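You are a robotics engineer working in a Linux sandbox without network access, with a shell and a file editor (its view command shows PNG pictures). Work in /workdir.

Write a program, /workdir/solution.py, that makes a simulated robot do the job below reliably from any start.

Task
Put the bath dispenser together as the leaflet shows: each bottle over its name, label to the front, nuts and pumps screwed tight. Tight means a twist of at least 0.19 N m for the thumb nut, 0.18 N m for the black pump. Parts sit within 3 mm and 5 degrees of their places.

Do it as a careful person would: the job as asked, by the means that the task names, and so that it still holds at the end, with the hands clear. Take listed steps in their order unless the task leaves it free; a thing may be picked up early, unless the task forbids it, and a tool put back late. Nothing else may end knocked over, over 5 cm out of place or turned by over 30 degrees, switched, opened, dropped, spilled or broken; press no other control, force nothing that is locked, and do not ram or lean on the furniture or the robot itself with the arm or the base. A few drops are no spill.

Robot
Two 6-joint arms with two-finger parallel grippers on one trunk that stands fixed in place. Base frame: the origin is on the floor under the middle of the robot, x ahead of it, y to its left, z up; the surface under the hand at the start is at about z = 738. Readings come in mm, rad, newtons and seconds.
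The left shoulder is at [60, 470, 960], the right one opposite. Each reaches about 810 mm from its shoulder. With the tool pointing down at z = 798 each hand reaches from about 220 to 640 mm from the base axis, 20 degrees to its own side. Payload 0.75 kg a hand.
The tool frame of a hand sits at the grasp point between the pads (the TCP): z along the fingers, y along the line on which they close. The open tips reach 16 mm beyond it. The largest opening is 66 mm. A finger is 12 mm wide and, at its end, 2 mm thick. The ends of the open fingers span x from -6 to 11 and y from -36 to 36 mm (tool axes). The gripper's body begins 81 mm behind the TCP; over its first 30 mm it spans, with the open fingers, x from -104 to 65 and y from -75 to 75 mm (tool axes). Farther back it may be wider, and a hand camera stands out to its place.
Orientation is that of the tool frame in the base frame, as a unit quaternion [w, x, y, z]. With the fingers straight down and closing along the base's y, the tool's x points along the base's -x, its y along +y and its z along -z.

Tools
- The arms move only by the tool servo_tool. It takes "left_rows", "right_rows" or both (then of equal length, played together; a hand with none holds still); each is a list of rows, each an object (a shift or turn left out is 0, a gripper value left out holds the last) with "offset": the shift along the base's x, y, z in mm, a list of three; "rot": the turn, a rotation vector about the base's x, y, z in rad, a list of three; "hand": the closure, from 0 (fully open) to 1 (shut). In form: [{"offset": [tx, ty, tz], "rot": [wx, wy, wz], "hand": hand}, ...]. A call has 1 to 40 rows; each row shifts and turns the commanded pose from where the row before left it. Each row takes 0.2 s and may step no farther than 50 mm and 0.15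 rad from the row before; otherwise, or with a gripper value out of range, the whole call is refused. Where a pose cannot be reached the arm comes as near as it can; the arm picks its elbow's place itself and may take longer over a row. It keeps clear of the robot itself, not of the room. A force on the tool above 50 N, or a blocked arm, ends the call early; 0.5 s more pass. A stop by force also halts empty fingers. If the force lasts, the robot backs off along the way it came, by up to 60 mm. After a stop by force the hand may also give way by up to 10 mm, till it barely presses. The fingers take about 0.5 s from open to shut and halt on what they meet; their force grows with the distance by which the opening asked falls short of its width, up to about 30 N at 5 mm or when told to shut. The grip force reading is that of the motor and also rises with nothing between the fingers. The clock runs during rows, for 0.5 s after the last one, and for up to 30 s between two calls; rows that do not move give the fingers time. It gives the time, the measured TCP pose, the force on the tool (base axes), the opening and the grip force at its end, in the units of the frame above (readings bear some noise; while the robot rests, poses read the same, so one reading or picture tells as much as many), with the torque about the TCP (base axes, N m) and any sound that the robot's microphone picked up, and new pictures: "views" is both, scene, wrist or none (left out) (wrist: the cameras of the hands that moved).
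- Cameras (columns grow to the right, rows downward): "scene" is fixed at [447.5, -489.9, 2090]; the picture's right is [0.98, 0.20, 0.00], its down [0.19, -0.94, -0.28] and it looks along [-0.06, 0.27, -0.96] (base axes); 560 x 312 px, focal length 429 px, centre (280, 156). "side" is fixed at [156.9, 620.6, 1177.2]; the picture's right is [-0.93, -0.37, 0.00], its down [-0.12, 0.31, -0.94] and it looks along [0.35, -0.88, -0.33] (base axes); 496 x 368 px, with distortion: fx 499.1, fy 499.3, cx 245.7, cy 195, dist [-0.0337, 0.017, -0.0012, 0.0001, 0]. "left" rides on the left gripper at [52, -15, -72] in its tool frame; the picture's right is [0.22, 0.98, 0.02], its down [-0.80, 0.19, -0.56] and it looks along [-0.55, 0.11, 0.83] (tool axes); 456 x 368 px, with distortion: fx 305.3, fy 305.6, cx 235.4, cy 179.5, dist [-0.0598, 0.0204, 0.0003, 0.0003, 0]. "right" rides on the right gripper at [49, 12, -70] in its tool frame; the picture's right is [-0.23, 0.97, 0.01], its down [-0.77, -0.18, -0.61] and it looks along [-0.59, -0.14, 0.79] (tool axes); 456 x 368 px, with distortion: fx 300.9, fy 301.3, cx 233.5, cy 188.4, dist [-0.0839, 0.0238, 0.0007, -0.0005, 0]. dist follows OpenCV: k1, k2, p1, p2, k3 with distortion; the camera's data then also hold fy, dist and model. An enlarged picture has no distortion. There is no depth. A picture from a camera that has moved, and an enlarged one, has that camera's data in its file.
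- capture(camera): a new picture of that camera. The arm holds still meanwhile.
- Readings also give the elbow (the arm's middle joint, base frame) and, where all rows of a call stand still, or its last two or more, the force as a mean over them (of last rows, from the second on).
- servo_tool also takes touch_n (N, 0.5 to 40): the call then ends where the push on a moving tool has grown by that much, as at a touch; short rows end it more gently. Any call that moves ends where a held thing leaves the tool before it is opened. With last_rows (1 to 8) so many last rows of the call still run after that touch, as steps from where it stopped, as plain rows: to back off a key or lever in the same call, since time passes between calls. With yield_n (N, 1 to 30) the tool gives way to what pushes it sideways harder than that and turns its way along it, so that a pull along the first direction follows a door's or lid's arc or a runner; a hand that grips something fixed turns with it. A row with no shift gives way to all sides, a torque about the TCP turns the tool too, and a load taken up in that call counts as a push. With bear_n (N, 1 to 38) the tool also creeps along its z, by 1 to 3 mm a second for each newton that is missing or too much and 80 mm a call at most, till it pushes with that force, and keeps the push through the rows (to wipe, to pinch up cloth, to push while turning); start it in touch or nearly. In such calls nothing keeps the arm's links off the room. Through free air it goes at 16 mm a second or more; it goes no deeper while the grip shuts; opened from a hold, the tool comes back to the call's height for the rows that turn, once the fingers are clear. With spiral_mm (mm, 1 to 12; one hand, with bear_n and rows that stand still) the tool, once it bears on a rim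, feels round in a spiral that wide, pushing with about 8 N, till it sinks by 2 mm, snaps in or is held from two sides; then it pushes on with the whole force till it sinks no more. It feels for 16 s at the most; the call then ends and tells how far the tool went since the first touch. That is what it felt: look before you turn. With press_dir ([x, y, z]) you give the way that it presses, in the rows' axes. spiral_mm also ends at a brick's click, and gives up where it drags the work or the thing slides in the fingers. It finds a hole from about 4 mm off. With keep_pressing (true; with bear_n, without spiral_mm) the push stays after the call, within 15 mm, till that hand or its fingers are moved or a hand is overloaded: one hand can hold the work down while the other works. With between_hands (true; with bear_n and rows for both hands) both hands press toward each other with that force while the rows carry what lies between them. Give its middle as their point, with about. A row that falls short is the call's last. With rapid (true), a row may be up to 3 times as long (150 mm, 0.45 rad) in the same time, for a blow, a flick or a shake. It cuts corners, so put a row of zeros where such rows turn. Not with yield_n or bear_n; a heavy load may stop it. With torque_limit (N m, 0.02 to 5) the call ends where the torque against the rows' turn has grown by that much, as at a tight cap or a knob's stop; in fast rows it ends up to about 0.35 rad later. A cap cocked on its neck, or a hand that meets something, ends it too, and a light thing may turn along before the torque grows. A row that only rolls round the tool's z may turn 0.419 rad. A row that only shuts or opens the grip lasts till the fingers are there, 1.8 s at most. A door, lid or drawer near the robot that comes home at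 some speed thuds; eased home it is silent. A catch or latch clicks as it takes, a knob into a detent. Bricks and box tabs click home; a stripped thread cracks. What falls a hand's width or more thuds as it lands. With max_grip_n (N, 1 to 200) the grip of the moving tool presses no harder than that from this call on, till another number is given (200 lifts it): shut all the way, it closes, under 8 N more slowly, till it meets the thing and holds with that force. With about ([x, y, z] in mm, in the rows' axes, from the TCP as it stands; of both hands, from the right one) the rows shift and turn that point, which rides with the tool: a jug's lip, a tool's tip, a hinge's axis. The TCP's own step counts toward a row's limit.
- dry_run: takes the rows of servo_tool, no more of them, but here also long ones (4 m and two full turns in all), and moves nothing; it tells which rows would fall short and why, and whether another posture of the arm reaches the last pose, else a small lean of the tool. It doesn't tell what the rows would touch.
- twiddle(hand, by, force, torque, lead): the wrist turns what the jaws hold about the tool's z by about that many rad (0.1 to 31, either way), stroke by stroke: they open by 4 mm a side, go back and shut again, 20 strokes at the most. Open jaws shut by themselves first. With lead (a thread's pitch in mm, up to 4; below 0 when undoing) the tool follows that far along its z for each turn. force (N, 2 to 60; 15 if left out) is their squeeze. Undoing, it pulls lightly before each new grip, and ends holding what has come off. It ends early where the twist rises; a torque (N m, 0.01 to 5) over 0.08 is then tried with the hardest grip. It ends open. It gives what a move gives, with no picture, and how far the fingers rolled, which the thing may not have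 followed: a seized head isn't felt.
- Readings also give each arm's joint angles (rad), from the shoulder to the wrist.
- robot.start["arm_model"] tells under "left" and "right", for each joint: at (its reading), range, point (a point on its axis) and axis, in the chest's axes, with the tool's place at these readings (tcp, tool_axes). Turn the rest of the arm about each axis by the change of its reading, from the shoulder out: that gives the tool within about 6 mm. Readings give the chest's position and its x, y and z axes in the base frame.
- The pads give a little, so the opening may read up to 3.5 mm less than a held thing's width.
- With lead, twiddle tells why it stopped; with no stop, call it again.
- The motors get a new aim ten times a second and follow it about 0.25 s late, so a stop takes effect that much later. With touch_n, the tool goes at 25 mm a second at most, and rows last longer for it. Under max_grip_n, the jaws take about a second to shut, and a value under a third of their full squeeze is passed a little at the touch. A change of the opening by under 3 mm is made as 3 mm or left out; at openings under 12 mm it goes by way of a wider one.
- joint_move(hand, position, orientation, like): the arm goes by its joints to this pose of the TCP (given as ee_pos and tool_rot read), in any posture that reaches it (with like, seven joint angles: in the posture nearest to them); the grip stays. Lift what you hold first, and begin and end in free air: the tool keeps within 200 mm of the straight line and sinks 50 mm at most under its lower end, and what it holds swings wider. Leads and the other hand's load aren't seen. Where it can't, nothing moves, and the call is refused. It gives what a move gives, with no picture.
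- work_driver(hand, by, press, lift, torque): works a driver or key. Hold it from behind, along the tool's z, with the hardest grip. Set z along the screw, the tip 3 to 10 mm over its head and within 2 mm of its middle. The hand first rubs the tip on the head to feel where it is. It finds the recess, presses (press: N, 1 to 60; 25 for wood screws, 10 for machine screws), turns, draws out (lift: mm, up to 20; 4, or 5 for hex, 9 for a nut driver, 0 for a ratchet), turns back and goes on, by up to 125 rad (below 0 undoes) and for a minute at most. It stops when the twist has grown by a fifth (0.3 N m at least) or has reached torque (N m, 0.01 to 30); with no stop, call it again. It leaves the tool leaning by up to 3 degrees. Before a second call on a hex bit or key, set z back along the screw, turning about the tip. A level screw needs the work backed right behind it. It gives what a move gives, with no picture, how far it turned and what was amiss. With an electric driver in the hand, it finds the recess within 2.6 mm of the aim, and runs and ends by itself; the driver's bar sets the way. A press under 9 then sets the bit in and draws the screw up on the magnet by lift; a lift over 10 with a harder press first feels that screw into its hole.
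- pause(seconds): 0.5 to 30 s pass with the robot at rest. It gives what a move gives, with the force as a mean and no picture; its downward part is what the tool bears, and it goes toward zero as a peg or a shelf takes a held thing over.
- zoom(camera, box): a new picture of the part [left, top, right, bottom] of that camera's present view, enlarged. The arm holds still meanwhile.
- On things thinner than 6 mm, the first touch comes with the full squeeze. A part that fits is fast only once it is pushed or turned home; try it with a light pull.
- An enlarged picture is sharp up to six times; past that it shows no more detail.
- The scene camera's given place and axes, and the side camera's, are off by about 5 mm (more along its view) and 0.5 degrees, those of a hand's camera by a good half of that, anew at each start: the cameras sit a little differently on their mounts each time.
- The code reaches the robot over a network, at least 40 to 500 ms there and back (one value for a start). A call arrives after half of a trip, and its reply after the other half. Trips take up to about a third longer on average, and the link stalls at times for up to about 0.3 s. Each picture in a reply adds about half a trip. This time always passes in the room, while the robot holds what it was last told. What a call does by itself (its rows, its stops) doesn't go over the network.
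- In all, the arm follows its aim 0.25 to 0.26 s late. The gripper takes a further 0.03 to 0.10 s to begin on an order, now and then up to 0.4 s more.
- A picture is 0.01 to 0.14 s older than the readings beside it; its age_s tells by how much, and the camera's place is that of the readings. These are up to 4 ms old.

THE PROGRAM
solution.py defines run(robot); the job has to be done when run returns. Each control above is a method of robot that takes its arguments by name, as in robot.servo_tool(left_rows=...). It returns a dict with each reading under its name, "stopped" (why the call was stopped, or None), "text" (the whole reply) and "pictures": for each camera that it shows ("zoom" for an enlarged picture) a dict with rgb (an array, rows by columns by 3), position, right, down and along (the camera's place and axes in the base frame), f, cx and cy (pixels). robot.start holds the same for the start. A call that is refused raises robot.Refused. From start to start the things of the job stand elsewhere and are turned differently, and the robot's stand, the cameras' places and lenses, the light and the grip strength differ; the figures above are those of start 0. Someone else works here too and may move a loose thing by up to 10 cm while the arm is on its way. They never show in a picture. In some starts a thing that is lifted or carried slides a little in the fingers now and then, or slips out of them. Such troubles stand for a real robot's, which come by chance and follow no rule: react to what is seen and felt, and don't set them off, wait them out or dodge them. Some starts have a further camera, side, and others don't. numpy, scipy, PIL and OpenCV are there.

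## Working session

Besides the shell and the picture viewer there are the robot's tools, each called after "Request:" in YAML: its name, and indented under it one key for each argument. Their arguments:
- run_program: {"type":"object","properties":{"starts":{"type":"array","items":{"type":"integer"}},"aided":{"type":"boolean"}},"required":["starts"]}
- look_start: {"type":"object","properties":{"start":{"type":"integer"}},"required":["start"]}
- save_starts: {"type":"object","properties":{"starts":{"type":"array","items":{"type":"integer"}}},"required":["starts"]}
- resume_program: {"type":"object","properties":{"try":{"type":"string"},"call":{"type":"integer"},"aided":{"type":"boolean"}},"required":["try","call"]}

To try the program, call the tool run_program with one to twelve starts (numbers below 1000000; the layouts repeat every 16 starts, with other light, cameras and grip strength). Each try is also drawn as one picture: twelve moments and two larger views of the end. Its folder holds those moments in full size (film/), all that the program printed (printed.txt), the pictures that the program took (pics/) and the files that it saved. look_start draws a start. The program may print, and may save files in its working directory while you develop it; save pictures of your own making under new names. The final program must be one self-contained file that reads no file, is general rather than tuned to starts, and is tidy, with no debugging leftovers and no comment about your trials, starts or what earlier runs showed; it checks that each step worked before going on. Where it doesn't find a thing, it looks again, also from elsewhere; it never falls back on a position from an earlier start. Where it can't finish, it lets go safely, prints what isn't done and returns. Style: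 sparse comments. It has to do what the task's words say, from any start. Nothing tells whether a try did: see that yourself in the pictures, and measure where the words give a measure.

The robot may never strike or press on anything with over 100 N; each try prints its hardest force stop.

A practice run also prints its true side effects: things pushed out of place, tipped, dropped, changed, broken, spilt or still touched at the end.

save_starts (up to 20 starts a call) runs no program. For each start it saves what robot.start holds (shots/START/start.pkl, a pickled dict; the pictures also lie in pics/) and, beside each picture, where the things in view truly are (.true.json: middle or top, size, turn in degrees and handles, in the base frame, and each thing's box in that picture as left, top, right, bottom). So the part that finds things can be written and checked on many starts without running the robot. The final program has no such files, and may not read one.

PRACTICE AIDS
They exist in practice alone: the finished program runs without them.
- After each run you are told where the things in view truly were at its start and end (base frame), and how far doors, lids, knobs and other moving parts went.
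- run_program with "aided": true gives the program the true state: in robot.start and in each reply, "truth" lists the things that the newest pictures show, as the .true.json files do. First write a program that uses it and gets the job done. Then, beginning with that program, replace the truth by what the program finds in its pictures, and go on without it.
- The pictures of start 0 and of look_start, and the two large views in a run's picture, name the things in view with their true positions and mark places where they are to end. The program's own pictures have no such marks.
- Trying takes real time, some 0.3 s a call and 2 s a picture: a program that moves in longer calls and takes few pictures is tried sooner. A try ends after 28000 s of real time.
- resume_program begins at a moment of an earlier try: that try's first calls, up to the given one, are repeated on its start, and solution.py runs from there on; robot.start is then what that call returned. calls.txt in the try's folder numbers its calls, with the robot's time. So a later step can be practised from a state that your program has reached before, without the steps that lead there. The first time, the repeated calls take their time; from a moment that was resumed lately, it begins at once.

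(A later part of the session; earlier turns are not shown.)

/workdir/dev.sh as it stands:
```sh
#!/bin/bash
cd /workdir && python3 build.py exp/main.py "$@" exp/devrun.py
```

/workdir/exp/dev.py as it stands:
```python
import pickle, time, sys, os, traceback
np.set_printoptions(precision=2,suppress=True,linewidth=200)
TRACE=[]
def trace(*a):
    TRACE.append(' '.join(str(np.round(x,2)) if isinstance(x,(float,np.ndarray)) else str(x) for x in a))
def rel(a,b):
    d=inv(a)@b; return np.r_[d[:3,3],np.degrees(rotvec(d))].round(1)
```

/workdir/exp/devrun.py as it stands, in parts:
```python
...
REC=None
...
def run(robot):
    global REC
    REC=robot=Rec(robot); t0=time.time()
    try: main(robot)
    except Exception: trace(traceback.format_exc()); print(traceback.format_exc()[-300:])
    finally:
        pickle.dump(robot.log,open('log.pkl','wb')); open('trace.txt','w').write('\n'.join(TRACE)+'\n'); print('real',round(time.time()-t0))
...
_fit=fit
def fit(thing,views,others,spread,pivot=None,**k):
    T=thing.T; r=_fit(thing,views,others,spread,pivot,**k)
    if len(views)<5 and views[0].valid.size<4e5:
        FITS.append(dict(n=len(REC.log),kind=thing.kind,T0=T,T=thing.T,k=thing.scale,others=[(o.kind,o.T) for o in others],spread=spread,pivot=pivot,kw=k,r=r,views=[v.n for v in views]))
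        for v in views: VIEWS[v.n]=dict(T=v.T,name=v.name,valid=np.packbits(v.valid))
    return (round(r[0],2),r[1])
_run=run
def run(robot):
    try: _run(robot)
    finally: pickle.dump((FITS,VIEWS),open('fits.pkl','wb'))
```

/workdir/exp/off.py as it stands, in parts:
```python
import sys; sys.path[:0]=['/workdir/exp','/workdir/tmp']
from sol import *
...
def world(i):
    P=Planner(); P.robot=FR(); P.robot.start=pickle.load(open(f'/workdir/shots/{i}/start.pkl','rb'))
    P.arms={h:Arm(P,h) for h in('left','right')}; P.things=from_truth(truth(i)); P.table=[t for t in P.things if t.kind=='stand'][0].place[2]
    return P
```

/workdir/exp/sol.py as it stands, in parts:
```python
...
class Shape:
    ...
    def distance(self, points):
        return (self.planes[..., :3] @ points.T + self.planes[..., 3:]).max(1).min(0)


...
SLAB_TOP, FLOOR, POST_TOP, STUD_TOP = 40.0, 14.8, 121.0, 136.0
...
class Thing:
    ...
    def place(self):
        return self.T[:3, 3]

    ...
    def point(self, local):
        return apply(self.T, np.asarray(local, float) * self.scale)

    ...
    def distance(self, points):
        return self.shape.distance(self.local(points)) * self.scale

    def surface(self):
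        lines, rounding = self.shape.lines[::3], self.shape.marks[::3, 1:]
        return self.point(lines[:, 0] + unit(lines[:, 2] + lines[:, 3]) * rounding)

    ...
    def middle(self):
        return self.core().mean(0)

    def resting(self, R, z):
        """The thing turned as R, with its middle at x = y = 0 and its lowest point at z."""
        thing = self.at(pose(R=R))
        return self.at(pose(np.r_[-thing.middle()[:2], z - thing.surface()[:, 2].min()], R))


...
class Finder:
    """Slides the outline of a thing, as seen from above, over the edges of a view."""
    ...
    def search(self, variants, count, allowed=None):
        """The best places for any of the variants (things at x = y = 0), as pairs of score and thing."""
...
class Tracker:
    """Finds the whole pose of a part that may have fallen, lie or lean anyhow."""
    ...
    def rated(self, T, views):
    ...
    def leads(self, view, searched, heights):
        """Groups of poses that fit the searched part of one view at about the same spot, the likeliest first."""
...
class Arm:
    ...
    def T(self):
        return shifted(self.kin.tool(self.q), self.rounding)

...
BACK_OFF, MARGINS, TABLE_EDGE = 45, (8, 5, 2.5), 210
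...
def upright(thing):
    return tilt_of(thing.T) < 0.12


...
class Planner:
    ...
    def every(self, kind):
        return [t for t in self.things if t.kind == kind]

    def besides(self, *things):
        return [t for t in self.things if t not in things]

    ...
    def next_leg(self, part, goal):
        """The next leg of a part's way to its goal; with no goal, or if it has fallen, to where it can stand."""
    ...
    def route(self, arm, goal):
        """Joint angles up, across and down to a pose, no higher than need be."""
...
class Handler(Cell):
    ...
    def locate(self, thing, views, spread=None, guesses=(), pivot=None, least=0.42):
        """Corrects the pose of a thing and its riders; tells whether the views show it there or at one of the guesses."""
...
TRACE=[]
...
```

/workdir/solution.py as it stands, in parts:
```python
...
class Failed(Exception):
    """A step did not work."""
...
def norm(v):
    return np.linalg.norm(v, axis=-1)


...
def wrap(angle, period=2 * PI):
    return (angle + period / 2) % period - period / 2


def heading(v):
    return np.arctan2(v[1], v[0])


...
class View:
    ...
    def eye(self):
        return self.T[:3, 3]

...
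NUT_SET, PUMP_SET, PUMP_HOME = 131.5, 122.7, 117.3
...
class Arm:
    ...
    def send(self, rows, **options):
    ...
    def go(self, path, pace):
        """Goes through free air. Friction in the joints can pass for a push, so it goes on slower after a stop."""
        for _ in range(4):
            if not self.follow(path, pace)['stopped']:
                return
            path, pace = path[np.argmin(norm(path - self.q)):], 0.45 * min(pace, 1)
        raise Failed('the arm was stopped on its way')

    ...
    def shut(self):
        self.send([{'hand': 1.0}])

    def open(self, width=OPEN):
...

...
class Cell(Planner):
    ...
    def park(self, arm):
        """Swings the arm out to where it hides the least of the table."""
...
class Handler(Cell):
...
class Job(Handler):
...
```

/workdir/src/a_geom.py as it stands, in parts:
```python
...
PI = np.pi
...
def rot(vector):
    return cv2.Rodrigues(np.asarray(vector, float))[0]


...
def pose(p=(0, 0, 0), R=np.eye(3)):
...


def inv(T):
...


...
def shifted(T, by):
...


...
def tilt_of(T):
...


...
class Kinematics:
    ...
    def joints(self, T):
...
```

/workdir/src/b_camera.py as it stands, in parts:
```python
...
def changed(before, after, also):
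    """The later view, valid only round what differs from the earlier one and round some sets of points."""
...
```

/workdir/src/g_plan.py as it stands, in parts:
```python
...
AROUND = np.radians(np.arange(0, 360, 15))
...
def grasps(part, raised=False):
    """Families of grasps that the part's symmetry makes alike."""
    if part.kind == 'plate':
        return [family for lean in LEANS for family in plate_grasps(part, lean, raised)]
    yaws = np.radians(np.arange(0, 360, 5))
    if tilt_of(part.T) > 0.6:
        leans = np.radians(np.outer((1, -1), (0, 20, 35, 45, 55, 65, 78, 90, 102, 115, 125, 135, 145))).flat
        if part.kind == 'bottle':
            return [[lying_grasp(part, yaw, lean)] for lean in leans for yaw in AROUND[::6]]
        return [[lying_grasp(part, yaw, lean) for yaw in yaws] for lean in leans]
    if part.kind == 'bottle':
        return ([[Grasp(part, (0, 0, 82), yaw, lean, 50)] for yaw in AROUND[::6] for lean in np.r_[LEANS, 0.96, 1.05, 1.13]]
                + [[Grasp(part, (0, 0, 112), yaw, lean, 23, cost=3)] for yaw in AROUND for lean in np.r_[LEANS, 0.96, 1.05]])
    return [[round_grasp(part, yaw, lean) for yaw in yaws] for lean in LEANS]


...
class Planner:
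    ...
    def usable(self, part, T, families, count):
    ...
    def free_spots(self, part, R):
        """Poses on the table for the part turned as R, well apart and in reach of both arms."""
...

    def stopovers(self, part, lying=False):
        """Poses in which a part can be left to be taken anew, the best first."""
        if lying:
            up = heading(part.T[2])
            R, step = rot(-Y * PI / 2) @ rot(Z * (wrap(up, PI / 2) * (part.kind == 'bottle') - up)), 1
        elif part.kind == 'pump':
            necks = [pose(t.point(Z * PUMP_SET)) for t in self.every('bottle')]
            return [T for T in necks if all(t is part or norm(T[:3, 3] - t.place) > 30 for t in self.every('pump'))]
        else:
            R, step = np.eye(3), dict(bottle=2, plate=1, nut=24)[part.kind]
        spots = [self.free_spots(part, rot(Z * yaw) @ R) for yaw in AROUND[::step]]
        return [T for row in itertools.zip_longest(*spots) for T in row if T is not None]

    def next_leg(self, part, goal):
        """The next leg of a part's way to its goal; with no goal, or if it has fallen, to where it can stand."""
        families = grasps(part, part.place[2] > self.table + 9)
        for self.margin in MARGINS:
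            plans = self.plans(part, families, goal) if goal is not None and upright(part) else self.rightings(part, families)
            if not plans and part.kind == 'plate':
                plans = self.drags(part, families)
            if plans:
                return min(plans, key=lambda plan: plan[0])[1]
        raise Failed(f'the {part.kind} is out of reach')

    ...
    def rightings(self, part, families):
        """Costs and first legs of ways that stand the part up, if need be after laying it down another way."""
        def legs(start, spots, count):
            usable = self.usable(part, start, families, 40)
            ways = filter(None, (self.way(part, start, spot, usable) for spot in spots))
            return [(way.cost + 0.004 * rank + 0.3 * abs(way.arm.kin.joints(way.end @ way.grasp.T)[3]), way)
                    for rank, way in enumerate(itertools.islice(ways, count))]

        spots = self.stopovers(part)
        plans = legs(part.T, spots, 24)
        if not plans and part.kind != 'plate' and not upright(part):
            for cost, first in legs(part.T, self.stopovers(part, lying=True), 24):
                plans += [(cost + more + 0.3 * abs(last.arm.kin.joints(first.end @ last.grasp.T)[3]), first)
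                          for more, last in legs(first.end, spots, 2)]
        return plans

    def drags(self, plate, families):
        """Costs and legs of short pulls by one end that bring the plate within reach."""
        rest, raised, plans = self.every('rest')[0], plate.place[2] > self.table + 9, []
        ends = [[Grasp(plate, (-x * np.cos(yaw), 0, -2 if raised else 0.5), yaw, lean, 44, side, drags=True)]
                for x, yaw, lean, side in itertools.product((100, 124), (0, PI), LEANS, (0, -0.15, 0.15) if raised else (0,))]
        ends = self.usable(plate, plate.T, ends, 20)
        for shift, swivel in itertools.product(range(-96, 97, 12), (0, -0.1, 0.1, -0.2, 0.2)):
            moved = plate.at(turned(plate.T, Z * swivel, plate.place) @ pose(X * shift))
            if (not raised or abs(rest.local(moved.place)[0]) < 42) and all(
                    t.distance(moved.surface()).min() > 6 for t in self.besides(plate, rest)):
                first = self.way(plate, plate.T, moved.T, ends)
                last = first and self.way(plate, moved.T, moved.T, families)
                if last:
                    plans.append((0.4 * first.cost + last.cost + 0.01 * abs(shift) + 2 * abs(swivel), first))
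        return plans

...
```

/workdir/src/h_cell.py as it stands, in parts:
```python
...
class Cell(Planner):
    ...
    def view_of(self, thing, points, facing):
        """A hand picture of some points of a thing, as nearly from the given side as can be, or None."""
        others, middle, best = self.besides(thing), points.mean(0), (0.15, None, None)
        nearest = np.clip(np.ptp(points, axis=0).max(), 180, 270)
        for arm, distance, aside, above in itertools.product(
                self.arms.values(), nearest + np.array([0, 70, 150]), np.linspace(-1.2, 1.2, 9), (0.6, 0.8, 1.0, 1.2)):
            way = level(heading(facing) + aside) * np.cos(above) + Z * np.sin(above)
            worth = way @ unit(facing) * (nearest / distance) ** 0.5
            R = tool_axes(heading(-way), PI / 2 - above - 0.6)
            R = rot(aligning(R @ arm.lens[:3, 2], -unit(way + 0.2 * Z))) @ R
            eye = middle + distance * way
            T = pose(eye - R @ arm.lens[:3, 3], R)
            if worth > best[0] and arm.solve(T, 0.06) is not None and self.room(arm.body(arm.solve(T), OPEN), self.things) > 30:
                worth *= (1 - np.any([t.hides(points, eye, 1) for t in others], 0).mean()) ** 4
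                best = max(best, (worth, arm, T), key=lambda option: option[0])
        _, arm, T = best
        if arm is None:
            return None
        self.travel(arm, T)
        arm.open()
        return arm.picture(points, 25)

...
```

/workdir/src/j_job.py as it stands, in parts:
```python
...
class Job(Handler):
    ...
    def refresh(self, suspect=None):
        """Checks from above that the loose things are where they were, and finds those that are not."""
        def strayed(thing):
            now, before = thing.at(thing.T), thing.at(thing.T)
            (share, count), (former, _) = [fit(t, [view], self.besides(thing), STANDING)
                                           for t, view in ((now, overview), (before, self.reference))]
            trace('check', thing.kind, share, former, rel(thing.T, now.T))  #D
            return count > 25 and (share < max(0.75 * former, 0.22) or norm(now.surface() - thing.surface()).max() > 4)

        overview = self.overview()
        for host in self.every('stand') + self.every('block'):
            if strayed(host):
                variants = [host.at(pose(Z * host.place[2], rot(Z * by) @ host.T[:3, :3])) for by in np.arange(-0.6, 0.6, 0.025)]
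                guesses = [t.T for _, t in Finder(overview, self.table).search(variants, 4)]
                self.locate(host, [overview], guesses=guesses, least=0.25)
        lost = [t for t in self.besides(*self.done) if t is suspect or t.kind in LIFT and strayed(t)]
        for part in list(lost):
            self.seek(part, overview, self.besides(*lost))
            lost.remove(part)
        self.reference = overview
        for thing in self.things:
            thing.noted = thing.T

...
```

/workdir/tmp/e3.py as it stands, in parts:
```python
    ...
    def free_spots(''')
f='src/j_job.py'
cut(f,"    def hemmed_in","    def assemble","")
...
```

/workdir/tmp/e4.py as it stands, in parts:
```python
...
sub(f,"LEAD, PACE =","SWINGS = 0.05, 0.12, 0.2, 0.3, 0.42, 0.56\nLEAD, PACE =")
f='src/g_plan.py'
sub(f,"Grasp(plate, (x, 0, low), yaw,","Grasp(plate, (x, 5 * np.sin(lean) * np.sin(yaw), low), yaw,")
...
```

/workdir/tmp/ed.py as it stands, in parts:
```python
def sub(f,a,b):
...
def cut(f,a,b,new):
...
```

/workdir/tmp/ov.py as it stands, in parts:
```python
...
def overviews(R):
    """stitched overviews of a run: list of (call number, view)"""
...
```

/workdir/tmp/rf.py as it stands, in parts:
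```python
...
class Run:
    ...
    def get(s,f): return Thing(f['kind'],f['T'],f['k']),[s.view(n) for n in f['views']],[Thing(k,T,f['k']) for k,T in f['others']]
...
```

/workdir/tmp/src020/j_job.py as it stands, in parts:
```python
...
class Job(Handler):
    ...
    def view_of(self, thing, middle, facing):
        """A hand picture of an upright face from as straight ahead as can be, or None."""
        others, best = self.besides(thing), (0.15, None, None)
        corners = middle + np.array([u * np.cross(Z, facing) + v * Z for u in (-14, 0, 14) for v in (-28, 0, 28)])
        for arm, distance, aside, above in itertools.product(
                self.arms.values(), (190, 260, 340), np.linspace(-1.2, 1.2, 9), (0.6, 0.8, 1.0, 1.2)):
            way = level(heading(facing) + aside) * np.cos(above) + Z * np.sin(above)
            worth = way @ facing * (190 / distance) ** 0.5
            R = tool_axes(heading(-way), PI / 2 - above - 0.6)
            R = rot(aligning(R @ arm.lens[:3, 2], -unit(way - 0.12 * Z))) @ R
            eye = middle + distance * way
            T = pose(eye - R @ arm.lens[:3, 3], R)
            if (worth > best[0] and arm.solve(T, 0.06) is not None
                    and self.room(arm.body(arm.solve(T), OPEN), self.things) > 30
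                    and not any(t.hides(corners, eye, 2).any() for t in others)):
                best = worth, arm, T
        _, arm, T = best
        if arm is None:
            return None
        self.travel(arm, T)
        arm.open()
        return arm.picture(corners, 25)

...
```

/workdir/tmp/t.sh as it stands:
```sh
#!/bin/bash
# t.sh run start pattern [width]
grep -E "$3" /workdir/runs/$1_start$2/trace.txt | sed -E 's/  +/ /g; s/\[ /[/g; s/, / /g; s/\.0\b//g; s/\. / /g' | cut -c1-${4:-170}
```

```bash
cd /workdir && python3 - <<'E'
import sys; sys.path[:0]=['tmp']
from ed import *
sub('src/h_cell.py',"way + 0.2 * Z","way - 0.12 * Z")
sub('src/j_job.py',"""            if strayed(host):
                variants = [host.at(pose(Z * host.place[2], rot(Z * by) @ host.T[:3, :3])) for by in np.arange(-0.6, 0.6, 0.025)]
                guesses = [t.T for _, t in Finder(overview, self.table).search(variants, 4)]
                self.locate(host, [overview], guesses=guesses, least=0.25)""","""            variants = [host.at(pose(Z * host.place[2], rot(Z * by) @ host.T[:3, :3])) for by in np.arange(-0.6, 0.6, 0.025)]
            found = Finder(overview, self.table).search(variants, 4) if strayed(host) else []
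            self.locate(host, [overview], guesses=[t.T for _, t in found], least=0.25)""")
E
python3 build.py -; cat > tmp/trk.py <<'E'
import sys; sys.path[:0]=['/workdir/exp','/workdir/tmp']
from ov import *
import resource
for d,kind,a,b,at in (('017_start1','bottle',3,4,(322,-6)),('020_start24','plate',1,-1,None)):
    R=Run(d); O=overviews(R); f=[f for f in R.F if f['kind']==kind and f['n']>O[a][0]][0]; part,_,others=R.get(f); table=others[0].place[2]
    t0=time.time(); TRACE.clear(); tr=Tracker(part,others,table); ch=changed(O[a][1],O[b][1],[part.surface()])
    lead=next(tr.leads(O[b][1],ch,(0,40,80,120))); print(TRACE,time.time()-t0)
    for t in lead[:6]: print(round(tr.rated(t.T,[O[b][1]])[0],2),t.middle(),round(np.degrees(tilt_of(t.T))))
    if kind=='bottle':
        P=world(1); P.things=others+[part]; P.table=table; part.T=[t for t in lead if abs(tilt_of(t.T)-PI/2)<.2][0].T
        for leg in range(3):
            t0=time.time(); w=P.next_leg(part,None); part.T=w.end; print(w.arm.name,np.degrees(w.grasp.lean),w.end[:3,3],tilt_of(w.end),time.time()-t0)
            if upright(part): break
E
python3 tmp/trk.py
cat > tmp/right.py <<'E'
import sys; sys.path[:0]=['/workdir/exp']
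from off import *
for i in map(int,sys.argv[1:]):
    rng=np.random.default_rng(i+int(os.environ.get('SEED',0))*100); out=[]; t0=time.time()
    for kind,tilt in (('bottle',90),('nut',90),('nut',180),('pump',90),('pump',90)):
        P=world(i); S=P.every('stand')[0]; at=lambda *p: pose(S.point(p),S.T[:3,:3]); t=P.every(kind)[rng.integers(2)]
        if kind!='bottle':
            for b,x in zip(P.every('bottle'),(-72,0,72)): b.T=at(x,0,FLOOR)
            P.every('plate')[0].T=at(0,0,POST_TOP)
        while 1:
            n=t.resting(rot(Z*rng.uniform(0,7))@rot(Y*np.radians(tilt))@rot(Z*(kind=='pump')*rng.choice([-1.15,1.15])),P.table); n.T=shifted(n.T,np.r_[t.place[:2]+rng.normal(0,50,2),0])
            if min(o.distance(n.surface()).min() for o in P.besides(t))>8 and n.middle()[0]>225: break
        t.T=n.T; s='%s%d@%d,%d:'%(kind[:2],tilt,*n.middle()[:2])
        for leg in range(4):
            try: w=P.next_leg(t,None)
            except Failed: s+='FAIL'; break
            a,g=w.arm,w.grasp; s+='%s%d'%(a.name[0].upper(),round(np.degrees(g.lean)))+'!'*MARGINS.index(P.margin)
            a.held,a.grip,a.width=t,inv(g.T),g.width; a.q=a.kin.joints(shifted(t.T@g.T,Z*g.lift))
            try: P.route(a,shifted(w.end@g.T,Z*g.lift))
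            except Failed: s+='NOROUTE'
            a.held=None; t.T=w.end
            if upright(t): break
        out.append(s)
    print(i,*out,'%.0fs'%(time.time()-t0),flush=True)
E
tmp/par.sh tmp/right.py
```

```text
['lead scene 0.47 [275.16  40.02 762.11] 94.33 70'] 11.596601724624634
0.48 [275.16  40.02 762.11] 94
0.43 [280.08  42.84 784.92] 72
0.43 [276.39  42.38 772.15] 105
0.33 [246.46  57.31 772.16] 110
0.32 [222.88  -1.84 768.82] 90
0.29 [241.34  57.62 762.1 ] 89
left 55.0 [332.65   3.8  737.25] 0.0 0.6378438472747803
['lead scene 0.88 [ 536.36 -271.13  747.08] 3.87 48'] 24.870336294174194
0.88 [ 536.36 -271.13  747.08] 4
0.72 [ 497.84 -336.31  747.03] 3
0.58 [ 537.79 -266.24  783.86] 16
0.63 [ 574.18 -207.87  747.03] 3
0.54 [ 539.04 -259.87  827.03] 3
0.57 [ 538.08 -264.42  786.98] 4
Still running in the background as job /tmp/bash_jobs.1000/6437628c5a70 (pid 28990).
```

```bash
cd /workdir && sleep 60; cat tmp/o1.txt tmp/o2.txt
```

```text
0 bo90@371,-5:L65 nu90@384,-168:R-102L45 nu180@544,-345:FAIL pu90@442,-488:FAIL pu90@513,-322:FAIL 36s
1 bo90@395,55:L-65 nu90@331,-270:R45 nu180@493,-256:FAIL pu90@555,-468:R90L45 pu90@527,-467:R90L45 57s
2 bo90@397,68:L65 nu90@400,-150:R-65!L-45 nu180@531,-236:FAIL pu90@431,-437:R45 pu90@453,-398:R65 40s
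3 bo90@429,327:L45 nu90@351,-178:R90L45 nu180@287,-180:L135L45 pu90@463,-302:FAIL pu90@477,-497:R-90L45 92s
4 bo90@651,280:L55 nu90@494,-231:R45 nu180@626,-95:FAIL pu90@445,-236:R90L45 pu90@436,-444:R90L45 60s
5 bo90@522,199:L90R45 nu90@425,-341:FAIL nu180@383,-311:R135R-45 pu90@350,-461:R-90L45 pu90@285,-442:R90L45 92s
6 bo90@556,397:L45 nu90@379,-245:R102L45 nu180@582,-178:FAIL pu90@534,-349:R90L45 pu90@401,-226:FAIL 56s
7 bo90@524,436:L45 nu90@684,-182:FAIL nu180@452,-180:R135R-45 pu90@324,-395:R90L45 pu90@482,-436:R55 66s
8 bo90@618,77:FAIL nu90@417,-398:R-45 nu180@336,-377:R145!R-45 pu90@309,-554:R102L55 pu90@263,-423:R102L55 90s
9 bo90@633,138:FAIL nu90@350,-254:R90L45 nu180@373,-145:L135L45 pu90@507,-526:R90L45 pu90@333,-512:R45 95s
10 bo90@528,265:L45 nu90@684,-129:FAIL nu180@363,-244:R135R-45 pu90@547,-424:R90L45 pu90@411,-302:R90L45 94s
11 bo90@558,359:L45 nu90@425,-231:FAIL nu180@571,-235:R145!!R-45 pu90@267,-284:R90L45 pu90@306,-403:R65 66s
12 bo90@482,59:L125L45 nu90@434,-355:R125L45 nu180@483,-382:FAIL pu90@436,-555:R55 pu90@479,-535:R90L45 62s
13 bo90@485,204:L-65 nu90@316,-132:R90L45 nu180@419,-266:R135R-45 pu90@353,-296:R90L45 pu90@580,-309:R-102L45 117s
14 bo90@313,-143:R45 nu90@404,-173:R90L45 nu180@598,-388:R-135!R45 pu90@273,-452:R45 pu90@371,-490:R45 64s
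```

```bash
cd /workdir && python3 - <<'E'
import sys; sys.path[:0]=['tmp']
from ed import *
sub('src/g_plan.py',"125, 135, 145)","125, 135, 145, 160, 179)")
cut('src/g_plan.py',"    def stopovers(","    def next_leg(",'''    def spread_out(self, part, R, step):
        spots = [self.free_spots(part, rot(Z * yaw) @ R) for yaw in AROUND[::step]]
        return [T for row in itertools.zip_longest(*spots) for T in row if T is not None]

    def stopovers(self, part):
        """Poses in which a part can be left standing to be taken anew, the best first."""
        if part.kind != 'pump':
            return self.spread_out(part, np.eye(3), dict(bottle=2, plate=1, nut=24)[part.kind])
        necks = [pose(t.point(Z * PUMP_SET)) for t in self.every('bottle')]
        return [T for T in necks if all(t is part or norm(T[:3, 3] - t.place) > 30 for t in self.every('pump'))]

''')
cut('src/g_plan.py',"        if not plans and part.kind != 'plate' and not upright(part):","    def drags(",'''        if plans or part.kind == 'plate' or upright(part):
            return plans
        up = heading(part.T[2])
        on_side = rot(-Y * PI / 2) @ rot(Z * (wrap(up, PI / 2) * (part.kind == 'bottle') - up))
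        for cost, first in legs(part.T, self.spread_out(part, on_side, 1), 24):
            plans += [(cost + more + 0.3 * abs(last.arm.kin.joints(first.end @ last.grasp.T)[3]), first)
                      for more, last in legs(first.end, spots, 2)]
        return plans or legs(part.T, self.spread_out(part, part.T[:3, :3], 6), 8)

''')
sub('src/g_plan.py',"usable = self.usable(part, start, families, 40)","usable = self.usable(part, start, families, 40) if count > 2 else families")
E
cat > exp/e10.py <<'E'
# fault injection: drop parts at random moments of the carry
KINDS=('bottle','plate','nut','pump'); SCREW=False; SHARE=dict(bottle=.6,plate=1,nut=1,pump=.67)
RNG=None; DUE=[None]
_travel=Cell.travel
def travel(self,arm,T):
    if not (arm.held and DUE[0] is arm.held): return _travel(self,arm,T)
    DUE[0]=None
    for o in self.arms.values():
        if o is not arm: self.park(o)
    path=self.route(arm,T); f=RNG.uniform(0,1); arm.go(path[:max(1,int(len(path)*f))],.7)
    part=arm.held; trace('DROP',part.kind,f,part.place-Z*self.table); arm.held=None; w=arm.width
    arm.open(w+5); arm.send([{},{}]); arm.held=part; arm.width=w; arm.shut()
Cell.travel=travel
if not SCREW: Handler.screw=lambda s,p: None
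_install=Job.install
def install(self,part,spot):
    DUE[0]=part if part.kind in KINDS and RNG.uniform()<SHARE[part.kind] else None
    self.troubles=0
    try: _install(self,part,spot); trace('INSTALLED',part.kind,self.troubles); print('OK',part.kind,self.troubles)
    except (Failed,SystemError) as e:
        trace('GIVEUP',part.kind,e); print('GIVEUP',part.kind); self.done.append(part); self.release()
        if part.kind in('bottle','plate'): raise Failed('stop')
Job.install=install
_release=Job.release
def release(self):
    _release(self); self.troubles+=1
    if self.troubles==4: raise SystemError
Job.release=release
def main(robot,run=run):
    global RNG
    RNG=np.random.default_rng(int(abs(robot.start['pictures']['scene']['position'][0])*100)+SALT); run(robot)
SALT=0
E
cat >> exp/dev.py <<'E'
def note(*a): pass
E
cat >> exp/devrun.py <<'E'
NOTES=[]
def note(part,T,lead,views,others):
    tr=[t for e in REC.log[-12:] for t in e['r'].get('truth',[]) if t['name'].endswith(part.kind)]
    tr=min(tr,key=lambda t:norm(t['centre']-part.at(T).middle())) if tr else None
    trace('  TRUE',tr and (tr['centre'],tr['tilt'],tr['foot_top_z']))
    NOTES.append(dict(n=len(REC.log),kind=part.kind,k=part.scale,hue=part.hue,T=T,lead=[t.T for t in lead],truth=tr,others=[(o.kind,o.T,o.scale) for o in others],views=[(v.n,v.name,v.T,np.packbits(v.valid)) for v in views]))
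    pickle.dump(NOTES,open('notes.pkl','wb'))
E
sed -i 's/if len(views)<5 and views\[0\].valid.size<4e5:/if len(views)<5 and views[0].valid.size<4e5 and len(a)==0:/; s/^def fit(thing,views,others,spread,pivot=None,\*\*k):/def fit(thing,views,others,spread,pivot=None,*a,**k):/; s/r=_fit(thing,views,others,spread,pivot,\*\*k)/r=_fit(thing,views,others,spread,pivot,*a,**k)/; s/return (round(r\[0\],2),r\[1\])/return r/' exp/devrun.py; ./dev.sh exp/e10.py; python3 -m pyflakes solution.py 2>/dev/null | head
```

```text
(no output)
```

Request:
run_program:
  starts: [28,2,4,6,11,14,15,21]
  aided: true

```text
start 28: the program ran to its end; ended at 771 s after 424 calls; force stops 0; side effects: none; picture: runs/022_start28/film.png
truly, at the start (base frame, mm): shampoo bottle middle [476.0, 268.0, 807.0], turned -128.0 degrees; conditioner bottle middle [445.0, 23.0, 807.0], turned 33.0 degrees; body wash bottle middle [565.0, -6.0, 807.0], turned -34.0 degrees; locking plate middle [602.0, -196.0, 760.0], turned 77.0 degrees; thumb nut middle [312.0, -196.0, 753.0], turned -88.0 degrees; thumb nut middle [436.0, -380.0, 753.0], turned -99.0 degrees; black pump middle [391.0, -486.0, 822.0], turned 17.0 degrees; black pump middle [458.0, -466.0, 822.0], turned 15.0 degrees; black pump middle [525.0, -445.0, 822.0], turned 17.0 degrees; slate dispenser stand middle [441.0, -167.0, 809.0], turned -91.0 degrees; pump block middle [456.0, -459.0, 794.0], turned -73.0 degrees; plate rest middle [598.0, -195.0, 752.0], turned -100.0 degrees
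truly, at the end (base frame, mm): shampoo bottle middle [441.0, -102.0, 820.0], turned -92.0 degrees; conditioner bottle middle [440.0, -169.0, 820.0], turned -91.0 degrees; body wash bottle middle [341.0, 31.0, 769.0], turned 30.0 degrees; locking plate middle [602.0, -196.0, 760.0], turned 77.0 degrees; thumb nut middle [312.0, -196.0, 753.0], turned -88.0 degrees; thumb nut middle [436.0, -380.0, 753.0], turned -99.0 degrees; black pump middle [391.0, -486.0, 822.0], turned 17.0 degrees; black pump middle [458.0, -466.0, 822.0], turned 15.0 degrees; black pump middle [525.0, -445.0, 822.0], turned 17.0 degrees
Trying again: the bottle does not sit well in the fingers
OK bottle 1
OK bottle 0
Trying again: the bottle slipped out of the fingers
Trying again: something is under the hand
Trying again: something is under the hand
Trying again: something is under the hand
GIVEUP bottle
Not done: stop. Still to be fitted: plate, nut, nut, pump, pump, pump
real 1060

start 2: the program ran to its end; ended at 589 s after 225 calls; force stops 0; side effects: none; picture: runs/022_start2/film.png
truly, at the start (base frame, mm): shampoo bottle middle [498.0, 332.0, 807.0], turned 118.0 degrees; conditioner bottle middle [418.0, 191.0, 807.0], turned 36.0 degrees; body wash bottle middle [577.0, 183.0, 807.0], turned 47.0 degrees; locking plate middle [668.0, -75.0, 755.0], turned -79.0 degrees; thumb nut middle [417.0, -189.0, 749.0], turned -62.0 degrees; thumb nut middle [483.0, -221.0, 749.0], turned -87.0 degrees; black pump middle [434.0, -308.0, 823.0], turned -11.0 degrees; black pump middle [507.0, -323.0, 823.0], turned -11.0 degrees; black pump middle [580.0, -337.0, 823.0], turned -11.0 degrees; pump block middle [509.0, -315.0, 793.0], turned -101.0 degrees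; slate dispenser stand middle [498.0, 0.0, 809.0], turned -113.0 degrees; plate rest middle [673.0, -76.0, 747.0], turned -73.0 degrees
truly, at the end (base frame, mm): shampoo bottle middle [454.0, 259.0, 766.0], turned 13.0 degrees; conditioner bottle middle [394.0, 163.0, 807.0], turned 3.0 degrees; body wash bottle middle [635.0, 128.0, 766.0], turned 47.0 degrees; locking plate middle [668.0, -75.0, 755.0], turned -79.0 degrees; thumb nut middle [417.0, -189.0, 749.0], turned -62.0 degrees; thumb nut middle [483.0, -221.0, 749.0], turned -87.0 degrees; black pump middle [434.0, -308.0, 823.0], turned -11.0 degrees; black pump middle [507.0, -323.0, 823.0], turned -11.0 degrees; black pump middle [580.0, -337.0, 823.0], turned -11.0 degrees
Trying again: the bottle slipped out of the fingers
Trying again: the bottle is not where it was
Trying again: the bottle is not where it was
Trying again: the bottle is not where it was
GIVEUP bottle
Not done: stop. Still to be fitted: bottle, bottle, plate, nut, nut, pump, pump, pump
real 980

start 4: the program ran to its end; ended at 561 s after 238 calls; force stops 0; side effects: none; picture: runs/022_start4/film.png
truly, at the start (base frame, mm): shampoo bottle middle [513.0, 313.0, 814.0], turned -68.0 degrees; conditioner bottle middle [568.0, 248.0, 814.0], turned -58.0 degrees; body wash bottle middle [400.0, 34.0, 814.0], turned 82.0 degrees; locking plate middle [613.0, 11.0, 761.0], turned -73.0 degrees; thumb nut middle [615.0, -174.0, 755.0], turned -25.0 degrees; thumb nut middle [526.0, -239.0, 755.0], turned -67.0 degrees; black pump middle [444.0, -362.0, 830.0], turned 4.0 degrees; black pump middle [522.0, -357.0, 830.0], turned 11.0 degrees; black pump middle [597.0, -351.0, 830.0], turned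 4.0 degrees; pump block middle [520.0, -348.0, 800.0], turned -86.0 degrees; slate dispenser stand middle [510.0, -36.0, 816.0], turned -82.0 degrees; plate rest middle [610.0, 16.0, 752.0], turned -76.0 degrees
truly, at the end (base frame, mm): shampoo bottle middle [602.0, 302.0, 772.0], turned -61.0 degrees; conditioner bottle middle [328.0, 116.0, 772.0], turned -149.0 degrees; body wash bottle middle [400.0, 34.0, 814.0], turned 82.0 degrees; locking plate middle [613.0, 10.0, 761.0], turned -73.0 degrees; thumb nut middle [615.0, -174.0, 755.0], turned -25.0 degrees; thumb nut middle [526.0, -239.0, 755.0], turned -67.0 degrees; black pump middle [444.0, -362.0, 830.0], turned 4.0 degrees; black pump middle [522.0, -357.0, 830.0], turned 11.0 degrees; black pump middle [597.0, -351.0, 830.0], turned 4.0 degrees
Trying again: the bottle slipped out of the fingers
Trying again: the bottle is out of reach
Trying again: the bottle is out of reach
Trying again: something is under the hand
GIVEUP bottle
Not done: stop. Still to be fitted: bottle, bottle, plate, nut, nut, pump, pump, pump
real 1127

start 6: the program ran to its end; ended at 1021 s after 439 calls; force stops 0; side effects: none; picture: runs/022_start6/film.png
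truly, at the start (base frame, mm): shampoo bottle middle [426.0, 269.0, 806.0], turned -83.0 degrees; conditioner bottle middle [662.0, 243.0, 806.0], turned 100.0 degrees; body wash bottle middle [524.0, 323.0, 806.0], turned 25.0 degrees; locking plate middle [644.0, -56.0, 756.0], turned 100.0 degrees; thumb nut middle [371.0, -192.0, 750.0], turned -79.0 degrees; thumb nut middle [493.0, -177.0, 750.0], turned -132.0 degrees; black pump middle [463.0, -271.0, 821.0], turned -9.0 degrees; black pump middle [534.0, -282.0, 821.0], turned -9.0 degrees; black pump middle [604.0, -293.0, 821.0], turned -9.0 degrees; slate dispenser stand middle [486.0, 12.0, 807.0], turned -71.0 degrees; pump block middle [535.0, -274.0, 793.0], turned -99.0 degrees; plate rest middle [642.0, -53.0, 748.0], turned -93.0 degrees
truly, at the end (base frame, mm): shampoo bottle middle [463.0, 77.0, 819.0], turned -72.0 degrees; conditioner bottle middle [594.0, 60.0, 766.0], turned -9.0 degrees; body wash bottle middle [525.0, 365.0, 806.0], turned 9.0 degrees; locking plate middle [637.0, -60.0, 756.0], turned 85.0 degrees; thumb nut middle [371.0, -192.0, 750.0], turned -79.0 degrees; thumb nut middle [493.0, -177.0, 750.0], turned -132.0 degrees; black pump middle [463.0, -271.0, 821.0], turned -9.0 degrees; black pump middle [534.0, -282.0, 821.0], turned -9.0 degrees; black pump middle [604.0, -293.0, 821.0], turned -9.0 degrees
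Trying again: the bottle slipped out of the fingers
OK bottle 1
Trying again: the bottle slipped out of the fingers
Trying again: something is under the hand
Trying again: the bottle is out of reach
Trying again: the bottle is out of reach
GIVEUP bottle
Not done: stop. Still to be fitted: bottle, plate, nut, nut, pump, pump, pump
real 1392

start 11: the program ran to its end; ended at 1499 s after 958 calls; force stops 0; side effects: none; picture: runs/022_start11/film.png
truly, at the start (base frame, mm): shampoo bottle middle [444.0, 94.0, 800.0], turned -117.0 degrees; conditioner bottle middle [597.0, 217.0, 800.0], turned -65.0 degrees; body wash bottle middle [497.0, 385.0, 800.0], turned 54.0 degrees; locking plate middle [632.0, -80.0, 748.0], turned -109.0 degrees; thumb nut middle [397.0, -229.0, 742.0], turned -82.0 degrees; thumb nut middle [493.0, -231.0, 742.0], turned -118.0 degrees; black pump middle [341.0, -312.0, 815.0], turned -20.0 degrees; black pump middle [411.0, -338.0, 815.0], turned -20.0 degrees; black pump middle [481.0, -364.0, 815.0], turned -16.0 degrees; pump block middle [414.0, -331.0, 786.0], turned -110.0 degrees; slate dispenser stand middle [518.0, -45.0, 801.0], turned -99.0 degrees; plate rest middle [628.0, -79.0, 740.0], turned -87.0 degrees
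truly, at the end (base frame, mm): shampoo bottle middle [527.0, 25.0, 814.0], turned -99.0 degrees; conditioner bottle middle [516.0, -45.0, 814.0], turned -98.0 degrees; body wash bottle middle [505.0, -116.0, 814.0], turned -99.0 degrees; locking plate middle [516.0, -45.0, 855.0], turned -99.0 degrees; thumb nut middle [535.0, 74.0, 871.0], turned 30.0 degrees; thumb nut middle [499.0, -165.0, 871.0], turned -168.0 degrees; black pump middle [529.0, 33.0, 847.0], turned 164.0 degrees; black pump middle [515.0, -53.0, 847.0], turned -8.0 degrees; black pump middle [503.0, -124.0, 847.0], turned -13.0 degrees
Trying again: the bottle slipped out of the fingers
OK bottle 1
Trying again: the bottle slipped out of the fingers
OK bottle 1
OK bottle 0
Trying again: the plate slipped out of the fingers
OK plate 1
Trying again: the nut slipped out of the fingers
Trying again: the nut is not where it was
OK nut 2
Trying again: the nut slipped out of the fingers
OK nut 1
OK pump 0
Trying again: the pump slipped out of the fingers
OK pump 1
Trying again: the pump slipped out of the fingers
OK pump 1
The dispenser is assembled.
real 1730

start 14: the program ran to its end; ended at 906 s after 431 calls; force stops 24, the hardest at 50 N; side effects: none; picture: runs/022_start14/film.png
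truly, at the start (base frame, mm): shampoo bottle middle [508.0, 214.0, 798.0], turned -55.0 degrees; conditioner bottle middle [665.0, 33.0, 798.0], turned 122.0 degrees; body wash bottle middle [392.0, 3.0, 798.0], turned 70.0 degrees; locking plate middle [590.0, -244.0, 749.0], turned 65.0 degrees; thumb nut middle [466.0, -345.0, 743.0], turned -122.0 degrees; thumb nut middle [403.0, -199.0, 743.0], turned -88.0 degrees; black pump middle [378.0, -427.0, 812.0], turned -16.0 degrees; black pump middle [446.0, -446.0, 812.0], turned -16.0 degrees; black pump middle [513.0, -465.0, 812.0], turned -16.0 degrees; pump block middle [448.0, -439.0, 785.0], turned -106.0 degrees; slate dispenser stand middle [521.0, -140.0, 799.0], turned -108.0 degrees; plate rest middle [593.0, -243.0, 741.0], turned -104.0 degrees
truly, at the end (base frame, mm): shampoo bottle middle [540.0, -76.0, 811.0], turned -108.0 degrees; conditioner bottle middle [394.0, -129.0, 759.0], turned -96.0 degrees; body wash bottle middle [371.0, -19.0, 798.0], turned 73.0 degrees; locking plate middle [590.0, -244.0, 749.0], turned 65.0 degrees; thumb nut middle [466.0, -345.0, 743.0], turned -122.0 degrees; thumb nut middle [432.0, -218.0, 743.0], turned 112.0 degrees; black pump middle [378.0, -427.0, 812.0], turned -16.0 degrees; black pump middle [446.0, -446.0, 812.0], turned -16.0 degrees; black pump middle [513.0, -465.0, 812.0], turned -16.0 degrees
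Trying again: the bottle does not sit well in the fingers
OK bottle 1
Trying again: the bottle slipped out of the fingers
Trying again: the arm was stopped on its way
Trying again: the arm was stopped on its way
Trying again: the arm was stopped on its way
GIVEUP bottle
Not done: stop. Still to be fitted: bottle, plate, nut, nut, pump, pump, pump
real 1091

start 15: the program ran to its end; ended at 1230 s after 835 calls; force stops 0; side effects: none; picture: runs/022_start15/film.png
truly, at the start (base frame, mm): shampoo bottle middle [570.0, 239.0, 799.0], turned -65.0 degrees; conditioner bottle middle [513.0, 416.0, 799.0], turned 124.0 degrees; body wash bottle middle [375.0, 164.0, 799.0], turned 46.0 degrees; locking plate middle [608.0, 50.0, 752.0], turned 88.0 degrees; thumb nut middle [487.0, -242.0, 745.0], turned -69.0 degrees; thumb nut middle [454.0, -182.0, 745.0], turned -115.0 degrees; black pump middle [605.0, -297.0, 814.0], turned 39.0 degrees; black pump middle [660.0, -254.0, 814.0], turned 39.0 degrees; black pump middle [714.0, -211.0, 814.0], turned 39.0 degrees; slate dispenser stand middle [468.0, 6.0, 801.0], turned -96.0 degrees; plate rest middle [609.0, 52.0, 744.0], turned -108.0 degrees
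truly, at the end (base frame, mm): shampoo bottle middle [476.0, 72.0, 812.0], turned -96.0 degrees; conditioner bottle middle [469.0, 7.0, 812.0], turned -96.0 degrees; body wash bottle middle [463.0, -60.0, 812.0], turned -95.0 degrees; locking plate middle [469.0, 6.0, 851.0], turned 84.0 degrees; thumb nut middle [457.0, -106.0, 866.0], turned -45.0 degrees; thumb nut middle [377.0, -99.0, 749.0], turned -75.0 degrees; black pump middle [483.0, 71.0, 843.0], turned 79.0 degrees; black pump middle [742.0, -24.0, 755.0], turned -141.0 degrees; black pump middle [470.0, -62.0, 843.0], turned 75.0 degrees
Trying again: the bottle slipped out of the fingers
OK bottle 1
OK bottle 0
OK bottle 0
Trying again: the plate slipped out of the fingers
OK plate 1
Trying again: the nut slipped out of the fingers
Trying again: the nut is out of reach
Trying again: the nut is out of reach
Trying again: the nut is out of reach
GIVEUP nut
Trying again: the nut slipped out of the fingers
OK nut 1
OK pump 0
Trying again: the pump slipped out of the fingers
Trying again: the pump is out of reach
Trying again: the pump is out of reach
Trying again: the pump is out of reach
GIVEUP pump
OK pump 0
The dispenser is assembled.
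real 1540

start 21: the program ran to its end; ended at 2091 s after 1025 calls; force stops 0; side effects: none; picture: runs/022_start21/film.png
truly, at the start (base frame, mm): shampoo bottle middle [597.0, 70.0, 809.0], turned -138.0 degrees; conditioner bottle middle [535.0, 178.0, 809.0], turned -102.0 degrees; body wash bottle middle [368.0, 116.0, 809.0], turned 87.0 degrees; locking plate middle [596.0, -119.0, 759.0], turned -88.0 degrees; thumb nut middle [370.0, -250.0, 753.0], turned -95.0 degrees; thumb nut middle [453.0, -302.0, 753.0], turned -137.0 degrees; black pump middle [338.0, -382.0, 823.0], turned -17.0 degrees; black pump middle [404.0, -407.0, 823.0], turned -21.0 degrees; black pump middle [471.0, -433.0, 823.0], turned -21.0 degrees; slate dispenser stand middle [468.0, -108.0, 810.0], turned -82.0 degrees; pump block middle [407.0, -400.0, 795.0], turned -111.0 degrees; plate rest middle [594.0, -117.0, 751.0], turned -99.0 degrees
truly, at the end (base frame, mm): shampoo bottle middle [454.0, -42.0, 822.0], turned -81.0 degrees; conditioner bottle middle [465.0, -110.0, 822.0], turned -81.0 degrees; body wash bottle middle [476.0, -177.0, 822.0], turned -80.0 degrees; locking plate middle [465.0, -110.0, 862.0], turned -81.0 degrees; thumb nut middle [447.0, 5.0, 877.0], turned -82.0 degrees; thumb nut middle [453.0, -302.0, 753.0], turned -139.0 degrees; black pump middle [404.0, -249.0, 773.0], turned -95.0 degrees; black pump middle [544.0, -410.0, 774.0], turned 47.0 degrees; black pump middle [601.0, -151.0, 758.0], turned -12.0 degrees
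OK bottle 0
Trying again: the bottle slipped out of the fingers
OK bottle 1
OK bottle 0
Trying again: the plate slipped out of the fingers
OK plate 1
Trying again: the nut slipped out of the fingers
OK nut 1
Trying again: the nut slipped out of the fingers
Trying again: the nut is out of reach
Trying again: the nut is out of reach
Trying again: the nut is out of reach
GIVEUP nut
Trying again: the pump slipped out of the fingers
Trying again: the pump is not where it was
Trying again: something is under the hand
Trying again: something is under the hand
GIVEUP pump
Trying again: the pump slipped out of the fingers
Trying again: the pump is out of reach
Trying again: the pump is out of reach
Trying again: the pump is out of reach
GIVEUP pump
Trying again: the pump slipped out of the fingers
Trying again: the pump is out of reach
Trying again: the pump is out of reach
Trying again: the pump is out of reach
GIVEUP pump
The dispenser is assembled.
real 2205
```

```bash
cd /workdir; for s in 28 2 4 6; do echo "== $s"; tmp/t.sh 022 $s "LEG|DROP|TROUBLE |REFOUND|TRUE" 190 | grep -v "in carry" | sed -E 's/([0-9]{2,})\.[0-9]+/\1/g' | cut -c1-130 | head -18; done
```

```text
== 28
94 111 LEG bottle left lean 0 w 46 [0 0 79] [476 270 743] [308 -16 742] tilt [0 0.] margin 8
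108 152 DROP bottle 0.98 [312 -18 47]
114 161 TROUBLE the bottle does not sit well in the fingers
133 211 REFOUND bottle 0.42 3 [472 268 809] 0 1.34
133 211 TRUE ([475 265 807] 0 [745 869])
136 229 LEG bottle left lean 0 w 46 [0 0 79] [476 267 744] [309 15 742] tilt [0 0.] margin 8
161 259 LEG bottle right lean 0 w 46 [0 0 79] [310 14 743] [445 -98 757] tilt [0 0.] margin 8
203 317 LEG bottle left lean 15 w 46 [0 0 80] [447 25 743] [304 -25 742] tilt [0 0.] margin 8
231 354 LEG bottle right lean 0 w 46 [0 0 79] [305 -25 744] [443 -165 757] tilt [0 0.] margin 8
273 414 LEG bottle right lean 50 w 46 [0 0 82] [567 -3.15 743] [309 -29 742] tilt [0 0.] margin 8
289 444 DROP bottle 0.86 [309 -33 103]
292 447 TROUBLE the bottle slipped out of the fingers
309 499 REFOUND bottle 0.55 3 [344 -127 767] 89 1.99
309 499 TRUE ([342 -123 769] 90 [745 792])
312 520 LEG bottle right lean -90 w 46 [4.5 -0 57] [304 -75 767] [393 59 765] tilt [90 90.] margin 8
339 560 LEG bottle left lean 45 w 46 [0.53 0 57 ] [396 62 767 ] [331 61 742] tilt [90 0.] margin 8
349 581 TROUBLE something is under the hand
366 624 REFOUND bottle 0.56 3 [337 33 767] 90 1.39
== 2
106 159 LEG bottle left lean -40 w 49 [0 0 87] [498 329 740] [524 63 754] tilt [0 0.] margin 8
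120 191 DROP bottle 0.52 [551 173 190]
123 195 TROUBLE the bottle slipped out of the fingers
141 246 REFOUND bottle 0.46 3 [634 118 764 ] 90 0.5
141 246 TRUE ([635 128 766] 90 [741 791])
147 288 REFOUND bottle 0.44 3 [448 260 764] 89 1.42
147 288 TRUE ([454 259 766] 90 [741 791])
153 330 REFOUND bottle 0.55 3 [392 165 810] 0 1.78
153 330 TRUE ([394 163 807] 0 [741 874])
156 347 LEG bottle left lean 90 w 49 [4.5 0 61] [518 270 764] [383 46 763 ] tilt [90 90.] margin 8
160 381 TROUBLE the bottle is not where it was
180 419 REFOUND bottle 0.48 3 [448 260 764] 90 1.64
180 419 TRUE ([454 259 766] 90 [741 791])
183 437 LEG bottle left lean 90 w 49 [4.5 0 61] [518 270 765] [383 46 763 ] tilt [90 90.] margin 8
187 472 TROUBLE the bottle is not where it was
207 513 REFOUND bottle 0.48 3 [448 260 764] 90 1.48
207 513 TRUE ([454 259 766] 90 [741 791])
210 534 LEG bottle left lean 90 w 49 [4.5 0 61] [518 270 764] [383 46 763 ] tilt [90 90.] margin 8
== 4
106 129 LEG bottle left lean 15 w 51 [0 0 87] [512 313 745] [499 37 760] tilt [0 0.] margin 8
120 173 DROP bottle 0.4 [513 313 186]
123 176 TROUBLE the bottle slipped out of the fingers
141 221 REFOUND bottle 0.61 3 [581 175 784] 79 2.33
141 221 TRUE ([586 179 784] 79 [746 822])
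147 261 REFOUND bottle 0.33 3 [536 211 866] 11 0
147 261 TRUE ([586 179 784] 79 [746 822])
150 300 REFOUND bottle 0.72 1 [589 180 769] 78 16
150 300 TRUE ([586 179 784] 79 [746 822])
150 300 TROUBLE the bottle is out of reach
165 323 REFOUND bottle 0.37 1 [577 237 796] 90 0
165 323 TRUE ([586 179 784] 79 [746 822])
168 364 REFOUND bottle 0.79 1 [585 181 773] 78 13
168 364 TRUE ([586 179 784] 79 [746 822])
168 364 TROUBLE the bottle is out of reach
183 384 REFOUND bottle 0.34 1 [570 216 836] 85 0
183 384 TRUE ([586 179 784] 79 [746 822])
192 444 REFOUND bottle 0.6 3 [581 174 785 ] 79 0
== 6
109 128 LEG bottle left lean 0 w 47 [0 0 80] [430 271 743] [468 78 757] tilt [0 0.] margin 8
123 175 DROP bottle 0.61 [472 143 155]
126 179 TROUBLE the bottle slipped out of the fingers
145 224 REFOUND bottle 0.6 3 [533 365 811] 0 1.52
145 224 TRUE ([526 363 806] 0 [743 869])
151 266 REFOUND bottle 0.41 3 [544 284 767 ] 91 0.67
151 266 TRUE ([541 278 766] 90 [743 790])
157 292 LEG bottle left lean 102 w 47 [-0 -3.99 59] [579 227 769] [287 62 767] tilt [91 90.] margin 8
182 349 LEG bottle right lean -45 w 47 [-0 -0.53 58] [288 59 768] [317 -56 742] tilt [91 0.] margin 8
209 396 LEG bottle right lean 0 w 47 [0 0 80] [317 -54 742] [304 19 742] tilt [0 0.] margin 8
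234 429 LEG bottle left lean 0 w 47 [0 0 80] [302 21 743] [468 78 757 ] tilt [0 0.] margin 8
280 494 LEG bottle left lean 50 w 47 [0 0 83] [665 244 743] [304 19 742] tilt [0 0.] margin 8
295 526 DROP bottle 0.45 [557 136 166 ]
298 530 TROUBLE the bottle slipped out of the fingers
318 582 REFOUND bottle 0.36 3 [590 -33 769 ] 85 4.77
318 582 TRUE ([593 59 773] 90 [743 804])
326 624 REFOUND bottle 0.59 3 [592 57 772] 90 2.32
326 624 TRUE ([593 59 773] 90 [743 804])
```

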